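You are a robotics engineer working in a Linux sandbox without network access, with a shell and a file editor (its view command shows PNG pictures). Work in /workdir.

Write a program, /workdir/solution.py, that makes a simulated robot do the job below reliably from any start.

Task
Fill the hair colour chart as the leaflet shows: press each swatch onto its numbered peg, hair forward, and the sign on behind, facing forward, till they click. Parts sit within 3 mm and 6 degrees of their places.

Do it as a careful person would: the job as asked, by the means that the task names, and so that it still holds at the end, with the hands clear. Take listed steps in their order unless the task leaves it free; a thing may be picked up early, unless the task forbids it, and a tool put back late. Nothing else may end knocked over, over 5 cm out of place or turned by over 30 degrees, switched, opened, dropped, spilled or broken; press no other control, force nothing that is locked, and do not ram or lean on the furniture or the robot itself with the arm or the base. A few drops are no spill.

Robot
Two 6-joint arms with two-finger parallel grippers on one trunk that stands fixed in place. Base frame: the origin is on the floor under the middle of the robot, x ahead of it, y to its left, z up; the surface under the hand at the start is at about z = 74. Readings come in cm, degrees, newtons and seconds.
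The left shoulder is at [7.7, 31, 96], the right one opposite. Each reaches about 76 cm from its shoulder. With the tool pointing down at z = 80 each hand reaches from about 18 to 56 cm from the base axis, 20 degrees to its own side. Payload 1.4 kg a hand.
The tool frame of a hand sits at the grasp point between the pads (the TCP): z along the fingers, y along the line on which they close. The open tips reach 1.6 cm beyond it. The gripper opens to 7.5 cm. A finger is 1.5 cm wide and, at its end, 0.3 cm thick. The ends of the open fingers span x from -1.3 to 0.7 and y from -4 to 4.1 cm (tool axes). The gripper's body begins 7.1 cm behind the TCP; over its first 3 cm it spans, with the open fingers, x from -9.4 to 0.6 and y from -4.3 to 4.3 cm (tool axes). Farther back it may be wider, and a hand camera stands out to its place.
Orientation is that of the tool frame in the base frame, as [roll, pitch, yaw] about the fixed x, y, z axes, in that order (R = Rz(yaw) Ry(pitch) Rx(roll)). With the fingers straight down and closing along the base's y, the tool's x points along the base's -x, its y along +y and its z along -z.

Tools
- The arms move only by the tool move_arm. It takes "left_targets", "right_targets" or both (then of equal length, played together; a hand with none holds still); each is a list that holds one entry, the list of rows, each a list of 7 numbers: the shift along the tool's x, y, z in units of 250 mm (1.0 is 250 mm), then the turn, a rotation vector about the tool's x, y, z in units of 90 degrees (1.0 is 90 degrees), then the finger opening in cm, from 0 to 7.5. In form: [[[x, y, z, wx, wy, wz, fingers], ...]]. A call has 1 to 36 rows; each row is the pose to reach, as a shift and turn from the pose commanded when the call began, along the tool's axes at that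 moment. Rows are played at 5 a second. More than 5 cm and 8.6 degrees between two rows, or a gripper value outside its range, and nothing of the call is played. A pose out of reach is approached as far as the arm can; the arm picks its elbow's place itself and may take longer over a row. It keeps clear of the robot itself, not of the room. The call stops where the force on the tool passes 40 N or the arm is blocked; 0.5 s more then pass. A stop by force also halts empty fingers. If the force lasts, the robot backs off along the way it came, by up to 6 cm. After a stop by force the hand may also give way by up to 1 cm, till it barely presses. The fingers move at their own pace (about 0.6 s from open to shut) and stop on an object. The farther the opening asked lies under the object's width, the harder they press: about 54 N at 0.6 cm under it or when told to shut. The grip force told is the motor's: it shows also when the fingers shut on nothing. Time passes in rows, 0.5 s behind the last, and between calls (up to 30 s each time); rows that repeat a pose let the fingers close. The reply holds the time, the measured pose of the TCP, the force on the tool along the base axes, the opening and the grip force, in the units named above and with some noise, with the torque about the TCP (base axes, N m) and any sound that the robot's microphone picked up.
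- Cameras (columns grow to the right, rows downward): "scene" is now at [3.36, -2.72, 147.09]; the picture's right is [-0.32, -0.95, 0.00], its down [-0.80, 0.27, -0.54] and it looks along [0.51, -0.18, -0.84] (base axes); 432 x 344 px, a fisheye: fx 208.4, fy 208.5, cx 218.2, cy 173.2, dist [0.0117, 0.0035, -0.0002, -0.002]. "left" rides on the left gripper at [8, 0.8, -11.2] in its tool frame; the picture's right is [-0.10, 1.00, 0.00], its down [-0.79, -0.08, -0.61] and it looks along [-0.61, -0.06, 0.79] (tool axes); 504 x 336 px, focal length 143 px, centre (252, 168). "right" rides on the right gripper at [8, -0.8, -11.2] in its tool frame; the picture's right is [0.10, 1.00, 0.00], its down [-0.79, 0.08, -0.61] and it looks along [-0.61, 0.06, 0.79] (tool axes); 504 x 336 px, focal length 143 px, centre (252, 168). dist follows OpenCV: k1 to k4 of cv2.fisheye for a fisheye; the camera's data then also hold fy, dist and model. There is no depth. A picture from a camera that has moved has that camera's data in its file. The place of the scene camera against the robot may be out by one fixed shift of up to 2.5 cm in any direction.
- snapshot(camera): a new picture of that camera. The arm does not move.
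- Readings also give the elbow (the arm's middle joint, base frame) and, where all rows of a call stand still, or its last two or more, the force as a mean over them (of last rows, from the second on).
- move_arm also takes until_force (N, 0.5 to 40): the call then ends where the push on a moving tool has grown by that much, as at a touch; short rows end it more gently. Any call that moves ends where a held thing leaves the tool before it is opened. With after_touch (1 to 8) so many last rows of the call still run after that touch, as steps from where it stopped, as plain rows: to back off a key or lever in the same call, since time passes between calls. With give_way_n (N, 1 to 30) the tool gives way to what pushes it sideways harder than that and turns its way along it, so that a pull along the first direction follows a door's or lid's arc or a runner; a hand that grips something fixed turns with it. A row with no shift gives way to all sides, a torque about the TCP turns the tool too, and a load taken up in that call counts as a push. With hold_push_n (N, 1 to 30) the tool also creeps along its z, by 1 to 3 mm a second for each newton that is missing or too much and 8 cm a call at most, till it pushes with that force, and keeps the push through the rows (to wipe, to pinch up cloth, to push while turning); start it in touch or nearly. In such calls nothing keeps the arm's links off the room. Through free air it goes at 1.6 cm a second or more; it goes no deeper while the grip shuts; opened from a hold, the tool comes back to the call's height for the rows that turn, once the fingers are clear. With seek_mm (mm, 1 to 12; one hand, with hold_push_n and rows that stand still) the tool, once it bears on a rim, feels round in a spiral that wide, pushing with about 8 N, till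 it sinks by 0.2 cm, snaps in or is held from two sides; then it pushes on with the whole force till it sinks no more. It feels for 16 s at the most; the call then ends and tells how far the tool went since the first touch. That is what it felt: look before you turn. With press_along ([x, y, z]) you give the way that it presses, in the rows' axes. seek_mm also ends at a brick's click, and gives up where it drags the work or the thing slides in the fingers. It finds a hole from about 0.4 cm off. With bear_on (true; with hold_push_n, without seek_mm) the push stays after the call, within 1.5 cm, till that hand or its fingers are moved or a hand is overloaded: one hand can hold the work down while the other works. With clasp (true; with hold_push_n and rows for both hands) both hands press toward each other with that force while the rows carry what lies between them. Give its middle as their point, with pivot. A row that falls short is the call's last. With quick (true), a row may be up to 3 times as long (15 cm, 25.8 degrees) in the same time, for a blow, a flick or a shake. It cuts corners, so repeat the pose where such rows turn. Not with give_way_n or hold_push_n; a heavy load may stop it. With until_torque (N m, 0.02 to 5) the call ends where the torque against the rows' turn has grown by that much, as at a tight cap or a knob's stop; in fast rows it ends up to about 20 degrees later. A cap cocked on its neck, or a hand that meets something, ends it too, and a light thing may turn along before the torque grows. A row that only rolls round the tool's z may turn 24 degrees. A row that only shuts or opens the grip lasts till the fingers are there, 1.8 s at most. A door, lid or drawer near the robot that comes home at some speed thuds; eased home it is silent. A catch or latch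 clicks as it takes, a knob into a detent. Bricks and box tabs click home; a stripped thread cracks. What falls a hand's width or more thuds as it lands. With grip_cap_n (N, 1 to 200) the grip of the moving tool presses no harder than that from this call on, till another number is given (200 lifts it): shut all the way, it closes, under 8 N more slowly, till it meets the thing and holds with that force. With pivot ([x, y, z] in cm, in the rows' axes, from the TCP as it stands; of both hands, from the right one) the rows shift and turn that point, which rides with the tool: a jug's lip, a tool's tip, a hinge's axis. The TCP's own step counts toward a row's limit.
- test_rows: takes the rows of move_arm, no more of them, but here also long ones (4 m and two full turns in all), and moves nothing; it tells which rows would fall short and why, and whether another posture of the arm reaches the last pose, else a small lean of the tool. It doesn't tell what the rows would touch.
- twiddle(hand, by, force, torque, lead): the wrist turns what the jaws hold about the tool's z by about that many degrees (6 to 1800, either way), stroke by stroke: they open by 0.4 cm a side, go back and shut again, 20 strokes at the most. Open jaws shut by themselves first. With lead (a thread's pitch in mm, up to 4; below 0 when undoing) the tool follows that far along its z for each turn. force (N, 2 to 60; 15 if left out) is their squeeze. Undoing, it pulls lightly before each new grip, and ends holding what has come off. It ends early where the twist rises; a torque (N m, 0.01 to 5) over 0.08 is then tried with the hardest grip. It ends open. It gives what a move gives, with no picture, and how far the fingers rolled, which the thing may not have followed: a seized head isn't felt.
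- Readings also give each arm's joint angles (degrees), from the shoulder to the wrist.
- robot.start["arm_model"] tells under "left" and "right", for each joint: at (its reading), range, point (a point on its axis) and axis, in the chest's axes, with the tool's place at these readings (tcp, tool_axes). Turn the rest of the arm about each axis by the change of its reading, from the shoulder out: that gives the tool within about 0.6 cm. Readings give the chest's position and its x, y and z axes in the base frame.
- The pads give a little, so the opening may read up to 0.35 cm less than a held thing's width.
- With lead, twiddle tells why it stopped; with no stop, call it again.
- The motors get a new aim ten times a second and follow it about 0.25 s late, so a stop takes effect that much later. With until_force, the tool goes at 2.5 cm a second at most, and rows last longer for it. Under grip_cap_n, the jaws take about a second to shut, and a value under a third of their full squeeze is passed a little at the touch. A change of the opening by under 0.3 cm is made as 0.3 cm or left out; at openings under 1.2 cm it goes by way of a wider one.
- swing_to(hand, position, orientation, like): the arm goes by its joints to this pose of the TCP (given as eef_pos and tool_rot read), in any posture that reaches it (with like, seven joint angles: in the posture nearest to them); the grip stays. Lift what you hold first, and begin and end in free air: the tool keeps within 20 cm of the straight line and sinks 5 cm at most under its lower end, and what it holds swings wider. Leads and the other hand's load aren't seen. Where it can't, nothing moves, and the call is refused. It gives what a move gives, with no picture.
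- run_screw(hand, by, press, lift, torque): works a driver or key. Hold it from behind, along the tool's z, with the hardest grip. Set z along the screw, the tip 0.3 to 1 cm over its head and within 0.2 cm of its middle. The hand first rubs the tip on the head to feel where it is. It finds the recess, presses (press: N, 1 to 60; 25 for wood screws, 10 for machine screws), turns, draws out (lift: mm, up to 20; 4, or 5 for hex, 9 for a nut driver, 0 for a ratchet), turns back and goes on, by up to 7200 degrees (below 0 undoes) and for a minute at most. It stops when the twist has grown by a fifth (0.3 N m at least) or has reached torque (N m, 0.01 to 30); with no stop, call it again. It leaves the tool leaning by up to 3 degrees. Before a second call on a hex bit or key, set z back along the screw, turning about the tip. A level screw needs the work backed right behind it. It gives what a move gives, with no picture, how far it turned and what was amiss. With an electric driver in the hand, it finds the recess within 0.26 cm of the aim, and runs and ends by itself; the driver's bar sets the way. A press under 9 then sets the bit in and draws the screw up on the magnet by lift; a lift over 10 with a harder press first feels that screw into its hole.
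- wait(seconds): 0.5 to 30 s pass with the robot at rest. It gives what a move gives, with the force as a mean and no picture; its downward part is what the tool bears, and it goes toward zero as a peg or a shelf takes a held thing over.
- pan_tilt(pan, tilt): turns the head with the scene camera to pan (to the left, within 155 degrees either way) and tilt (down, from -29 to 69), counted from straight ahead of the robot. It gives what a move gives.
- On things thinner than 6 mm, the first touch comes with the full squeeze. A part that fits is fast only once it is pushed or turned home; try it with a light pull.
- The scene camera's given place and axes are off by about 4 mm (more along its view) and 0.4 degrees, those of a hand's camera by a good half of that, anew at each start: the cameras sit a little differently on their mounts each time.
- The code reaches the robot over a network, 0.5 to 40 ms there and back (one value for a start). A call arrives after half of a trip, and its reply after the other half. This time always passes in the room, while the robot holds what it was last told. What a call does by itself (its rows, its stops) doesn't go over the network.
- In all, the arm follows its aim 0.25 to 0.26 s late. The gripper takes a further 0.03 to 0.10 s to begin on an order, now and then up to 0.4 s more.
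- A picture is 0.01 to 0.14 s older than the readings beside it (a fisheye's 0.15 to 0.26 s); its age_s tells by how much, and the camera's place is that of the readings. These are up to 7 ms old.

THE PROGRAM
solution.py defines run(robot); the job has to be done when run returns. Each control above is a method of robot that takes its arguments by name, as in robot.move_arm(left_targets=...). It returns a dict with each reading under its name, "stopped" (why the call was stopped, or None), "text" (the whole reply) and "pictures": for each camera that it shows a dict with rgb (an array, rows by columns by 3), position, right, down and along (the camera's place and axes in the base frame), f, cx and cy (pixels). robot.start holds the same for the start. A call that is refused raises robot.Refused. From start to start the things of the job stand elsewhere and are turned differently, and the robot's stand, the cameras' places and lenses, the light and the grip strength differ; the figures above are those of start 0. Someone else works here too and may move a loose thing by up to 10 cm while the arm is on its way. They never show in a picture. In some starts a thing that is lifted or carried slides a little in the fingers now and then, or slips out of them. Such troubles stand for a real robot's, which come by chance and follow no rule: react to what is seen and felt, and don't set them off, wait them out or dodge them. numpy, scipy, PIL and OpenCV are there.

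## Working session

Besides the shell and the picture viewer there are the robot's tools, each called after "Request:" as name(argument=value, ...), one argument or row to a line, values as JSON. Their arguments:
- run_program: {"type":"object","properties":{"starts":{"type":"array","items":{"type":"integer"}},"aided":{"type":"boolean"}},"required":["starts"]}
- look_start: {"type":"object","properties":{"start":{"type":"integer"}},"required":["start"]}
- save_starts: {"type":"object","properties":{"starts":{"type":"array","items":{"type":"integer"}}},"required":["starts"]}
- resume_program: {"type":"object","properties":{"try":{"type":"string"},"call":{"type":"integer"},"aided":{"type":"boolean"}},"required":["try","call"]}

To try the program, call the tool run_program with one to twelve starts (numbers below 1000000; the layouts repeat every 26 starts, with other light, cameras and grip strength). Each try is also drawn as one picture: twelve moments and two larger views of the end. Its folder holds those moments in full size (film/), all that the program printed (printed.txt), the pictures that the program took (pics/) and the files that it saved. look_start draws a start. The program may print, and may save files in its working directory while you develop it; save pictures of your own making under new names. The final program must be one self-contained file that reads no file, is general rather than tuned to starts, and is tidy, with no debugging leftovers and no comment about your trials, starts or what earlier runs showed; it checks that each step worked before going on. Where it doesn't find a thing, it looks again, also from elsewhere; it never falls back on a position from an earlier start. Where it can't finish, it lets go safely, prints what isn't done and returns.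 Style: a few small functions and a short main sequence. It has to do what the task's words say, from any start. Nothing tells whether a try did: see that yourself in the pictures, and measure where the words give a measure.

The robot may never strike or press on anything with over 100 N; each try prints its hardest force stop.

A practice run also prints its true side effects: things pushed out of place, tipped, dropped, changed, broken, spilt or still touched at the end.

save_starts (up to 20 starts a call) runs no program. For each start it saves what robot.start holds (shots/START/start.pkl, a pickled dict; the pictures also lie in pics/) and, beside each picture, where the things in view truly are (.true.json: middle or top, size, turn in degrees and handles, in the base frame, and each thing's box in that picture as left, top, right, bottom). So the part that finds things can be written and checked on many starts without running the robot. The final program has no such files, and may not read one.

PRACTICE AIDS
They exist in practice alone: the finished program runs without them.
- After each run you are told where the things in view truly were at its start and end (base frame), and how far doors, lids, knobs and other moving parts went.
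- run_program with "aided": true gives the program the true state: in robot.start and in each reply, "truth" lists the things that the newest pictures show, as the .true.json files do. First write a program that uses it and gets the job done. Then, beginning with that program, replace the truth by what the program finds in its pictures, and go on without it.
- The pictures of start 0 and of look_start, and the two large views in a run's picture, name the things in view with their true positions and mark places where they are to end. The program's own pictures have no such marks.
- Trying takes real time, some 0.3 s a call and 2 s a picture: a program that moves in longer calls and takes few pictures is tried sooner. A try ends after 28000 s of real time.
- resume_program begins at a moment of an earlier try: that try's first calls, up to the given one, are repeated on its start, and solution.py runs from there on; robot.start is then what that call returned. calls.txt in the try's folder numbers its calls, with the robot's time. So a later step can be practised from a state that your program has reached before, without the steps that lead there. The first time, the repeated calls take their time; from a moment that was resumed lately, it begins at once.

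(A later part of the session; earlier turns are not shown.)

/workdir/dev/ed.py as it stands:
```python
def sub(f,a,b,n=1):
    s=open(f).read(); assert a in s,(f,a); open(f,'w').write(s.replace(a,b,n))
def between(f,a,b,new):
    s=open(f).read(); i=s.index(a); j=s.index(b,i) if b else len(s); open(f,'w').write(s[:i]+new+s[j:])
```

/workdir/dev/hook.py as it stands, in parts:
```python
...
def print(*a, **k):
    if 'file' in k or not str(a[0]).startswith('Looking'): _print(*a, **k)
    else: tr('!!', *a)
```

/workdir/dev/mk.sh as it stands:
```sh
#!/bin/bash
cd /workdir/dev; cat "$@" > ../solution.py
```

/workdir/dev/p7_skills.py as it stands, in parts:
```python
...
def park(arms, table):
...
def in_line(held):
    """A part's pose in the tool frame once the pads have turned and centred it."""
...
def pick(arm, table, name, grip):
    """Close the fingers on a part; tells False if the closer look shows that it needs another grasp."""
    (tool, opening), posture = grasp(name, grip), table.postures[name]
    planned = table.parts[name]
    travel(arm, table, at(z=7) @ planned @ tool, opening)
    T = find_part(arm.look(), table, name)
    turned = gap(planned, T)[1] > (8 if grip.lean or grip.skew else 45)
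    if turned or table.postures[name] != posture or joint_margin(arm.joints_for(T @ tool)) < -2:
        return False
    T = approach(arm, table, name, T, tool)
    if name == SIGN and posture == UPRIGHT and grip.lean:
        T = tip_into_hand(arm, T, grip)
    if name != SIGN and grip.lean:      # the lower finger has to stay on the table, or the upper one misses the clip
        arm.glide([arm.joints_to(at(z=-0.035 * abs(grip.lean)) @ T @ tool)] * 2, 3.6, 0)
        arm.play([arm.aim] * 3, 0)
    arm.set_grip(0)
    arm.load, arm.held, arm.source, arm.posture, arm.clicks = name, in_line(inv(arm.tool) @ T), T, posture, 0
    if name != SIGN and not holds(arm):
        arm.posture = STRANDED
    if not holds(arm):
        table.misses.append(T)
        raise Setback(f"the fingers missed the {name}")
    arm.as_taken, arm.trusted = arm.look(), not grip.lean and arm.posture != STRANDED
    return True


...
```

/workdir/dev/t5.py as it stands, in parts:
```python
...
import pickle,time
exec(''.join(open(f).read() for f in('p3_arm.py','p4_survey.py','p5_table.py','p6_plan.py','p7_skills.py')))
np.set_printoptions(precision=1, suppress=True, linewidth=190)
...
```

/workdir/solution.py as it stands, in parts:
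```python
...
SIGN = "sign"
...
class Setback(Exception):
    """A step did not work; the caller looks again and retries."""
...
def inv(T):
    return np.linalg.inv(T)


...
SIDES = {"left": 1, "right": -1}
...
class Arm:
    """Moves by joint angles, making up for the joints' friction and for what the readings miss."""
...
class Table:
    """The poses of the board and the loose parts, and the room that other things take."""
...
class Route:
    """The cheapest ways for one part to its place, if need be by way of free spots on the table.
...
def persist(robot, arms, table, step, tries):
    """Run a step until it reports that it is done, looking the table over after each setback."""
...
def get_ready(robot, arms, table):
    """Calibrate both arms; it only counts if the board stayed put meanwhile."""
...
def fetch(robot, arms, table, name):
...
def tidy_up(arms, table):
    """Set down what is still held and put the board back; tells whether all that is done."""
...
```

```bash
cd /workdir; ls runs/049_start7; cat runs/049_start7/printed.txt; tail -60 runs/049_start7/trace.txt | cut -c1-220; cat dev/hook.py | head -60
```

```text
calls.txt
film
film.png
log.pkl
pics
printed.txt
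solution.py
trace.txt
views.pkl
holding ['black', None]
tidy True [None, None]
holding [None, 'chestnut']
tidy True [None, None]
holding [None, 'sign']
tidy False [None, 'sign']
7 survey [45.33 -0.84] 94 missing [] tilted [('hair c', [72.2, -18.0, 74.8], 100)] off ['sign']
41 calib left [ 0.07 -0.33 -0.    1.73 -0.75 -0.21 -0.77 -0.36 -0.22  3.1  -2.5  -0.77  0.04  0.09  0.35  0.21]
77   SETBACK in calibrate the right arm's views of the board do not agree share 0.20/89
77 !! Looking again: the right arm's views of the board do not agree
84 survey [37.66  1.96] 93 missing [] tilted [('hair c', [72.2, -18.0, 74.8], 100)] off ['sign']
116 calib left [ 0.04 -0.61 -0.    1.89 -0.67 -0.17 -0.98 -0.13  0.13  2.8  -2.38 -0.89  0.03  0.08  0.42  0.21]
150 calib right [-0.28 -0.94 -0.    1.73 -0.97 -0.38 -1.5   0.35  0.03  3.07 -3.64  1.48  0.04  0.05  0.2   0.15]
156 survey [37.65  1.95] 93 missing [] tilted [('hair c', [72.2, -18.0, 74.8], 100)] off ['sign']
156 PICK black left (0, 0, 30, 0, 0, 0)
159  part ['1.00/30', '0.92/22', '0.83/25'] [-1.74 -0.41  0.23  0.23]  
162  part2 share 0.97/29 [ 0.49  0.03 -0.1   0.02]
169  held 2.52 [-0.2   0.    0.   -0.   -0.06 -0.03]
170 STAGE black [ 33. -24.] -150
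178 PICK chestnut right (0, 0, 25, 0, 0, 0)
181  part ['1.00/30', '0.88/21', '0.70/21'] [-1.09  0.04 -0.05 -0.01]  
184  part2 share 1.00/30 [ 0.5  -0.02 -0.04 -0.02]
189  held 2.52 [ 0.19 -0.   -0.    0.    0.05  0.06]
190 STAGE chestnut [ 61.66 -23.53] -102
195 PICK sign right (0, 0, 35, -30, 0, 1)
199  part ['0.47/79', '1.00/88', '0.41/40'] [ 0.33  0.25 -0.15 -0.24] POSTURE1 true[ 72.2 -18.   71.4  60. ] tilt 100
202  part2 share 0.96/97 [-0.05 -0.16  0.06 -0.1 ]
208  held 1.71 [-0.    0.   -0.45 -0.18 -0.13 -0.2 ]
209 STAGE sign [ 69.73 -17.08] 61
210   SETBACK in set_down the right arm cannot reach that far share 0.96/97
210 !! Looking again: the right arm cannot reach that far
217 survey [37.65  1.96] 93 missing ['sign'] tilted [('hair c', [21.8, -48.8, 93.7], 90)] off []
217 STAGE sign [ 69.73 -17.08] 61
218   SETBACK in set_down the right arm cannot reach that far share 0.39/234
218 !! Looking again: the right arm cannot reach that far
225 survey [37.65  1.95] 93 missing ['sign'] tilted [('hair c', [21.8, -48.8, 93.7], 90)] off []
225 STAGE sign [ 69.73 -17.08] 61
226   SETBACK in set_down the right arm cannot reach that far share 0.38/230
226 !! Looking again: the right arm cannot reach that far
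233 survey [37.65  1.95] 93 missing ['sign'] tilted [('hair c', [21.9, -48.7, 93.7], 90)] off []
233 STAGE sign [ 69.73 -17.08] 61
234   SETBACK in set_down the right arm cannot reach that far share 0.40/239
234 !! Looking again: the right arm cannot reach that far
241 survey [37.65  1.96] 93 missing ['sign'] tilted [('hair c', [21.8, -48.7, 93.8], 90)] off []
241 STAGE sign [ 69.73 -17.08] 61
242   SETBACK in set_down the right arm cannot reach that far share 0.41/246
242 !! Looking again: the right arm cannot reach that far
249 survey [37.65  1.96] 93 missing ['sign'] tilted [('hair c', [21.8, -48.7, 93.7], 90)] off []
249 STAGE sign [ 69.73 -17.08] 61
250   SETBACK in set_down the right arm cannot reach that far share 0.40/238
250 !! Looking again: the right arm cannot reach that far


# ---- dev only
import pickle, time, traceback, os, sys
np.set_printoptions(precision=2, suppress=True, linewidth=190)
LOG = []; VIEWS = []; RB = [None]; TR = open('trace.txt', 'w', buffering=1)
def tr(*a): print(RB[0].n, *a, file=TR)
class Logged:
    def __init__(s, robot): s.robot = robot; s.start = robot.start; s.Refused = robot.Refused; s.truth = robot.start.get('truth'); s.n = 0
    def __getattr__(s, name):
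        def call(**kw):
            r = getattr(s.robot, name)(**kw); s.n += 1
            if r.get('truth'): s.truth = list({**{t['name']: t for t in s.truth or []}, **{t['name']: t for t in r['truth']}}.values())
            LOG.append((name, kw, {k: v for k, v in r.items() if k not in ('pictures', 'truth')}))
            if r.get('heard') or r.get('stopped'): tr('   HEARD', r.get('heard'), r.get('stopped'))
            return r
        return call
def thing(robot, name):
    return [t for t in robot.truth if name in t['name']][0]
def true_of(robot, name):
    t = thing(robot, name); T = at(*t['centre'], t['yaw'])
    return T @ (at(0, 0, .3) if name == 'board' else at(0, 0, -3.4) if name == 'sign' else at(0, 2.82, -.9))
def truly(name, rel=None):
    R = RB[0]
    try: T = true_of(R, name); B = true_of(R, 'board') @ at(*PLACES[name]) if rel else np.eye(4); return f"true{to_vector(inv(B) @ T)[[3, 4, 5, 2]]} tilt {thing(R, name)['tilt']}"
    except Exception: return ''
_look = Arm.look
def look(self, masked=True):
    v = _look(self, masked); f = sys._getframe(1); fn = f.f_code.co_name
    if fn == 'wrapped': fn = '?'
    VIEWS.append(dict(n=RB[0].n, side=self.side, camera=v.camera, tool=self.tool, opening=self.opening, load=self.load, held=self.held, by=fn, name=f.f_locals.get('name'), truth=RB[0].truth, q=self.q, trusted=self.trusted,
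                      board=TB[0].board if TB else None, parts=dict(TB[0].parts) if TB else {}, filled=list(TB[0].filled) if TB else []))
    return v
Arm.look = look
TB = []; _ti = Table.__init__
def ti(self): _ti(self); TB.append(self)
Table.__init__ = ti
FITS = []; _fit = View.fit
def fit(self, *a, **k): f = _fit(self, *a, **k); FITS.append(f); return f
View.fit = fit
def last(): return f'share {FITS[-1].share:.2f}/{FITS[-1].count}'
def wrap(name, before=None, after=None):
    f = globals().get(name)
    def wrapped(*a, **k):
        s = before(*a, **k) if before else None
        try: r = f(*a, **k)
        except Setback as e:
            if not hasattr(e, 'seen'): e.seen = 1; tr('  SETBACK in', name, e, last() if FITS else '')
            raise
        if after: after(r, s, *a, **k)
        return r
    if f: globals()[name] = wrapped
def rel(arm, place): return to_vector(inv(place) @ arm.tool @ arm.held)
wrap('calibrate', None, lambda r, s, arm, t: tr('calib', arm.side, arm.error))
wrap('look_over', None, lambda r, s, robot, arms, t, *a: tr('survey', t.board[:2, 3], round(yaw_of(t.board)), 'missing', [n for n in PLACES if n not in t.parts and n not in t.filled], 'tilted', [(x['name'][:6], x['centre'], x['tilt']) for x in robot.truth or [] if x.get('tilt', 0) > 4], 'off',
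     [n for n in t.parts if robot.truth and any(n in x['name'] for x in robot.truth) and not np.less(gap(inv(t.board) @ t.parts[n], inv(true_of(robot, 'board')) @ true_of(robot, n)), (1.2, 15)).all()]))
wrap('pick', lambda arm, t, n, g: tr('PICK', n, arm.side, tuple(map(int, g))), lambda r, s, arm, t, n, g: tr(' held', arm.opening, to_vector(grasp(n, g._replace(lean=0, skew=0))[0] @ arm.held)) if arm.load else tr(' not taken'))
wrap('find_part', lambda arm, t, n: t.parts[n], lambda r, s, arm, t, n: tr(' part', [f'{x.share:.2f}/{x.count}' for x in FITS[-3:]], to_vector(inv(s) @ t.parts[n])[2:], 'POSTURE%d' % t.postures[n] if t.postures[n] else '', truly(n) if t.postures[n] else ''))
wrap('check_part', None, lambda r, s, arm, n, T, p: tr(' part2', last(), to_vector(inv(T) @ r)[2:]))
wrap('see_load', lambda arm, *a, **k: arm.held, lambda r, s, arm, *a, **k: tr(' load', last(), to_vector(inv(s) @ arm.held), arm.opening, '' if arm.trusted else 'SLID'))
```

View /workdir/runs/049_start7/film.png

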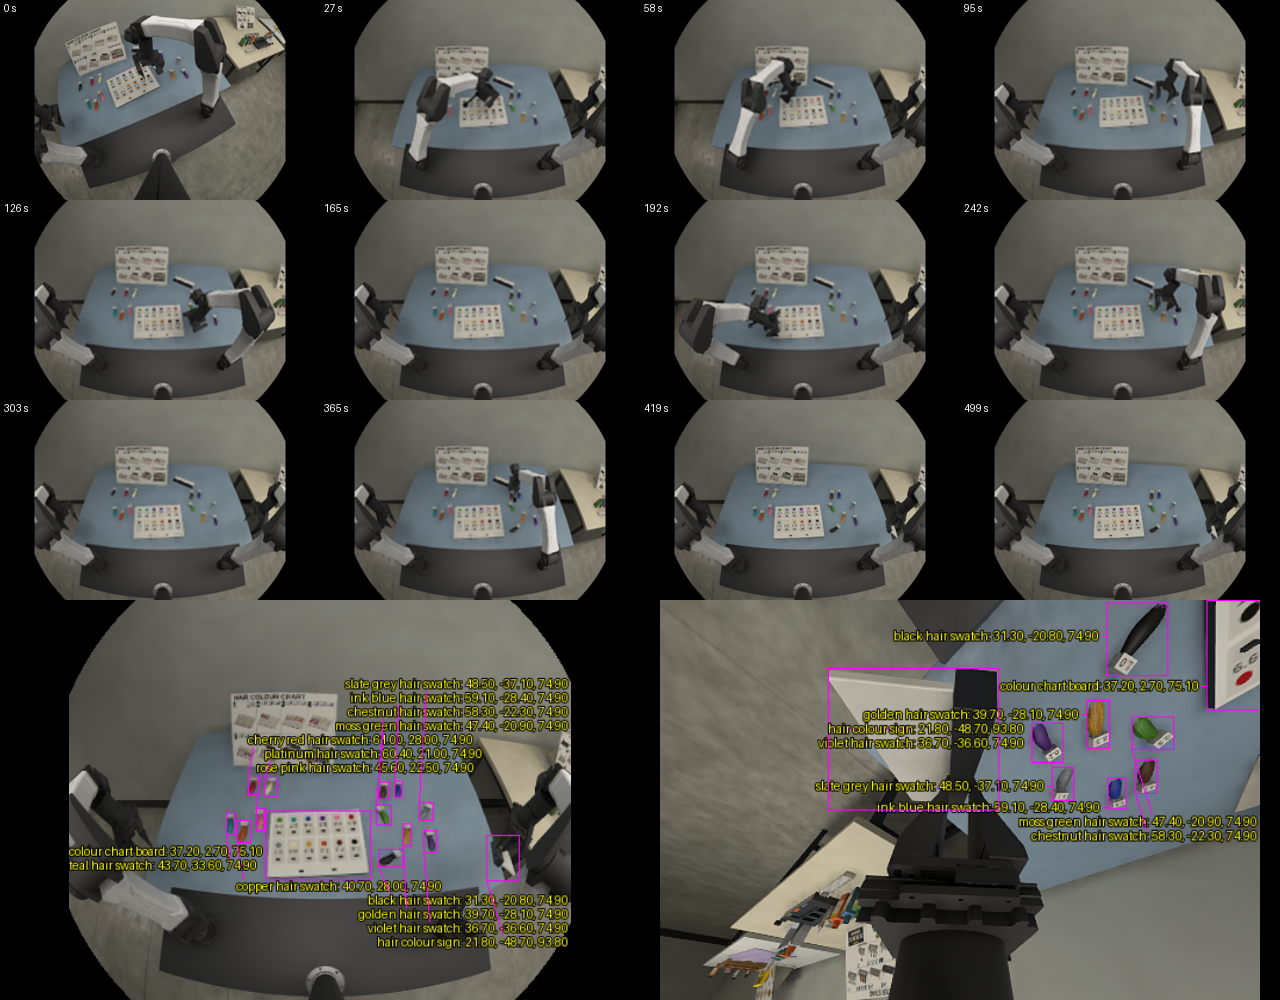

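```bash
cd /workdir/dev; grep -n "source" p[1-8]_*.py; python3 - <<'E'
from ed import sub
sub('p7_skills.py','''    arm.load, arm.held, arm.source, arm.posture, arm.clicks = name, in_line(inv(arm.tool) @ T), T, posture, 0
''','''    arm.load, arm.held, arm.posture, arm.clicks = name, in_line(inv(arm.tool) @ T), posture, 0
    arm.source = arm.tool @ arm.held
''')
E
cat > ex16.py <<'E'


def run(robot):
    arms, table = [Arm(robot, side) for side in SIDES], Table()
    persist(robot, arms, table, lambda: get_ready(robot, arms, table), 4)
    def fail(self, arm, must_rest=False):
        raise Setback("no room")
    Route.next_spot = fail
    for name in ("black", SIGN):
        persist(robot, arms, table, lambda: fetch(robot, arms, table, name) or any(a.load for a in arms), 4)
        print("holding", [a.load for a in arms])
        print("tidy", persist(robot, arms, table, lambda: tidy_up(arms, table), 6), [a.load for a in arms])
    park(arms, table)
E
./mk.sh p[1-8]_*.py ex16.py hook.py; python3 -m py_compile ../solution.py && echo ok
```

```text
p3_arm.py:31:        self.source, self.posture = None, UPRIGHT       # where and how it lay
p7_skills.py:240:    arm.load, arm.held, arm.source, arm.posture, arm.clicks = name, in_line(inv(arm.tool) @ T), T, posture, 0
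p8_main.py:106:    return arm.source
ok
```

Request:
run_program(
  starts=[7,2],
  aided=true,
)

```text
start 7: the program ran to its end; ended at 305 s after 162 calls; force stops 0; side effects: none; picture: runs/050_start7/film.png
truly, at the start (base frame, cm): colour chart board middle [44.9, -0.1, 75.1], turned 94.0 degrees; rose pink hair swatch middle [45.6, 22.5, 74.9], turned -79.0 degrees; copper hair swatch middle [40.7, 28.0, 74.9], turned -96.0 degrees; teal hair swatch middle [43.7, 33.6, 74.9], turned -80.0 degrees; platinum hair swatch middle [60.4, 21.0, 74.9], turned -106.0 degrees; cherry red hair swatch middle [61.0, 28.0, 74.9], turned -94.0 degrees; black hair swatch middle [62.0, 39.0, 74.9], turned -102.0 degrees; moss green hair swatch middle [47.4, -20.9, 74.9], turned -65.0 degrees; golden hair swatch middle [39.7, -28.1, 74.9], turned -101.0 degrees; violet hair swatch middle [36.7, -36.6, 74.9], turned -86.0 degrees; chestnut hair swatch middle [58.4, -22.2, 74.9], turned -102.0 degrees; ink blue hair swatch middle [59.1, -28.4, 74.9], turned -98.0 degrees; slate grey hair swatch middle [48.5, -37.1, 74.9], turned -127.0 degrees; hair colour sign middle [72.2, -18.0, 74.8], turned 60.0 degrees
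truly, at the end (base frame, cm): colour chart board middle [37.8, 2.6, 75.1], turned 95.0 degrees; rose pink hair swatch middle [45.6, 22.5, 74.9], turned -79.0 degrees; copper hair swatch middle [40.7, 28.0, 74.9], turned -96.0 degrees; teal hair swatch middle [43.7, 33.6, 74.9], turned -80.0 degrees; platinum hair swatch middle [60.4, 21.0, 74.9], turned -106.0 degrees; cherry red hair swatch middle [61.0, 28.0, 74.9], turned -94.0 degrees; black hair swatch middle [62.0, 38.9, 74.9], turned -102.0 degrees; moss green hair swatch middle [47.4, -20.9, 74.9], turned -65.0 degrees; golden hair swatch middle [39.7, -28.1, 74.9], turned -101.0 degrees; violet hair swatch middle [36.7, -36.6, 74.9], turned -86.0 degrees; chestnut hair swatch middle [58.4, -22.2, 74.9], turned -102.0 degrees; ink blue hair swatch middle [59.1, -28.4, 74.9], turned -98.0 degrees; slate grey hair swatch middle [48.5, -37.1, 74.9], turned -127.0 degrees; hair colour sign middle [72.8, -18.0, 74.8], turned 60.0 degrees
holding ['black', None]
tidy True [None, None]
holding [None, 'sign']
tidy True [None, None]

start 2: the program ran to its end; ended at 440 s after 275 calls; force stops 0; side effects: none; picture: runs/050_start2/film.png
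truly, at the start (base frame, cm): colour chart board middle [50.9, -0.9, 75.1], turned -90.0 degrees; rose pink hair swatch middle [39.4, 21.1, 74.9], turned -21.0 degrees; copper hair swatch middle [44.8, 28.4, 74.9], turned -92.0 degrees; teal hair swatch middle [41.6, 36.6, 74.9], turned -91.0 degrees; platinum hair swatch middle [52.6, 20.5, 74.9], turned 82.0 degrees; cherry red hair swatch middle [58.9, 26.4, 74.9], turned 92.0 degrees; black hair swatch middle [59.3, 37.2, 74.9], turned -68.0 degrees; moss green hair swatch middle [39.1, -21.0, 74.9], turned -101.0 degrees; golden hair swatch middle [41.2, -27.1, 74.9], turned -99.0 degrees; violet hair swatch middle [47.1, -38.9, 74.9], turned -64.0 degrees; chestnut hair swatch middle [59.9, -20.0, 74.9], turned -83.0 degrees; ink blue hair swatch middle [63.0, -28.3, 74.9], turned -107.0 degrees; slate grey hair swatch middle [52.2, -28.2, 74.9], turned -70.0 degrees; hair colour sign middle [79.1, -22.3, 77.4], turned -76.0 degrees
truly, at the end (base frame, cm): colour chart board middle [51.3, 2.1, 75.1], turned -88.0 degrees; rose pink hair swatch middle [39.4, 21.1, 74.9], turned -21.0 degrees; copper hair swatch middle [44.8, 28.4, 74.9], turned -92.0 degrees; teal hair swatch middle [41.6, 36.6, 74.9], turned -91.0 degrees; platinum hair swatch middle [52.6, 20.5, 74.9], turned 82.0 degrees; cherry red hair swatch middle [58.9, 26.4, 74.9], turned 92.0 degrees; black hair swatch middle [59.1, 37.2, 74.9], turned -68.0 degrees; moss green hair swatch middle [39.1, -21.0, 74.9], turned -101.0 degrees; golden hair swatch middle [41.2, -27.1, 74.9], turned -99.0 degrees; violet hair swatch middle [47.1, -38.9, 74.9], turned -64.0 degrees; chestnut hair swatch middle [59.9, -20.0, 74.9], turned -83.0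 degrees; ink blue hair swatch middle [63.0, -28.3, 74.9], turned -107.0 degrees; slate grey hair swatch middle [52.2, -28.2, 74.9], turned -70.0 degrees; hair colour sign middle [72.5, -23.9, 74.8], turned -75.0 degrees
holding ['black', None]
tidy True [None, None]
holding [None, 'sign']
tidy True [None, None]
```

```bash
cd /workdir/dev; ./mk.sh p[1-8]_*.py; python3 -m py_compile ../solution.py && echo ok; awk 'length>120' ../solution.py | wc -l; diff bak5/solution.py ../solution.py; md5sum ../solution.py
```

```text
ok
0
552d551
< 
997c996
< def best_hold(table, holds, shift, opening):
---
> def best_hold(table, options, shift, opening):
1001c1000
<              + effort(arm, at(*shift) @ tool[None], opening, 0 * heights, spare=4) for arm, tool, extra in holds]
---
>              + effort(arm, at(*shift) @ tool[None], opening, 0 * heights, spare=4) for arm, tool, extra in options]
1004c1003
<     return holds[np.argmin(costs)][:2]
---
>     return options[np.argmin(costs)][:2]
1266c1265,1266
<     arm.load, arm.held, arm.source, arm.posture, arm.clicks = name, in_line(inv(arm.tool) @ T), T, posture, 0
---
>     arm.load, arm.held, arm.posture, arm.clicks = name, in_line(inv(arm.tool) @ T), posture, 0
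>     arm.source = arm.tool @ arm.held
1284,1286c1284,1286
<     holds = [(arm, at(*carry(T, top), yaw) @ attitude(Grip(0, flip, 0, lean), -90) @ at(z=-1.6), lean / 100)
<              for arm in arms for yaw, flip, lean in grid(span(45, 15), (0, 180), np.arange(15, 60, 5))]
<     arm, tool = best_hold(table, holds, shift, 0)
---
>     options = [(arm, at(*carry(T, top), yaw) @ attitude(Grip(0, flip, 0, lean), -90) @ at(z=-1.6), lean / 100)
>                for arm in arms for yaw, flip, lean in grid(span(45, 15), (0, 180), np.arange(15, 60, 5))]
>     arm, tool = best_hold(table, options, shift, 0)
1402c1402,1405
<     leave_seated(arm, table) if arm.clicks else arm.rise(1.2)
---
>     if arm.clicks:
>         leave_seated(arm, table)
>     else:
>         arm.rise(1.2)
1447,1449c1450,1452
<     holds = [(arm, peg @ grasp(None, grip)[0], cost + awkwardness(None, grip))
<              for arm in arms for peg, cost in zip(pegs, swerving) for grip in SWATCH_GRIPS]
<     arm, tool = best_hold(table, holds, shift + way, 3)
---
>     options = [(arm, peg @ grasp(None, grip)[0], cost + awkwardness(None, grip))
>                for arm in arms for peg, cost in zip(pegs, swerving) for grip in SWATCH_GRIPS]
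>     arm, tool = best_hold(table, options, shift + way, 3)
1572c1575,1578
<         deliver(holder, arms, table) if holder else fetch(robot, arms, table, name)
---
>         if holder:
>             deliver(holder, arms, table)
>         else:
>             fetch(robot, arms, table, name)
1575a1582,1589
> def resting_spot(arm, arms, table):
>     """Where to leave a part that could not be seated: on a free spot, or else where it lay."""
>     if arm.load != SIGN or arm.posture == UPRIGHT:
>         with contextlib.suppress(Setback):
>             return Route(arms, table, arm.load).next_spot(arm, must_rest=True)
>     return arm.source
> 
> 
1579,1582c1593,1594
<         if arm.load == SIGN and arm.posture != UPRIGHT:
<             set_down(arm, table, arm.source)
<         elif arm.load:
<             set_down(arm, table, Route(arms, table, arm.load).next_spot(arm, must_rest=True))
---
>         if arm.load:
>             set_down(arm, table, resting_spot(arm, arms, table))
3b942b323fd514d630b71cd1151229de  ../solution.py
```

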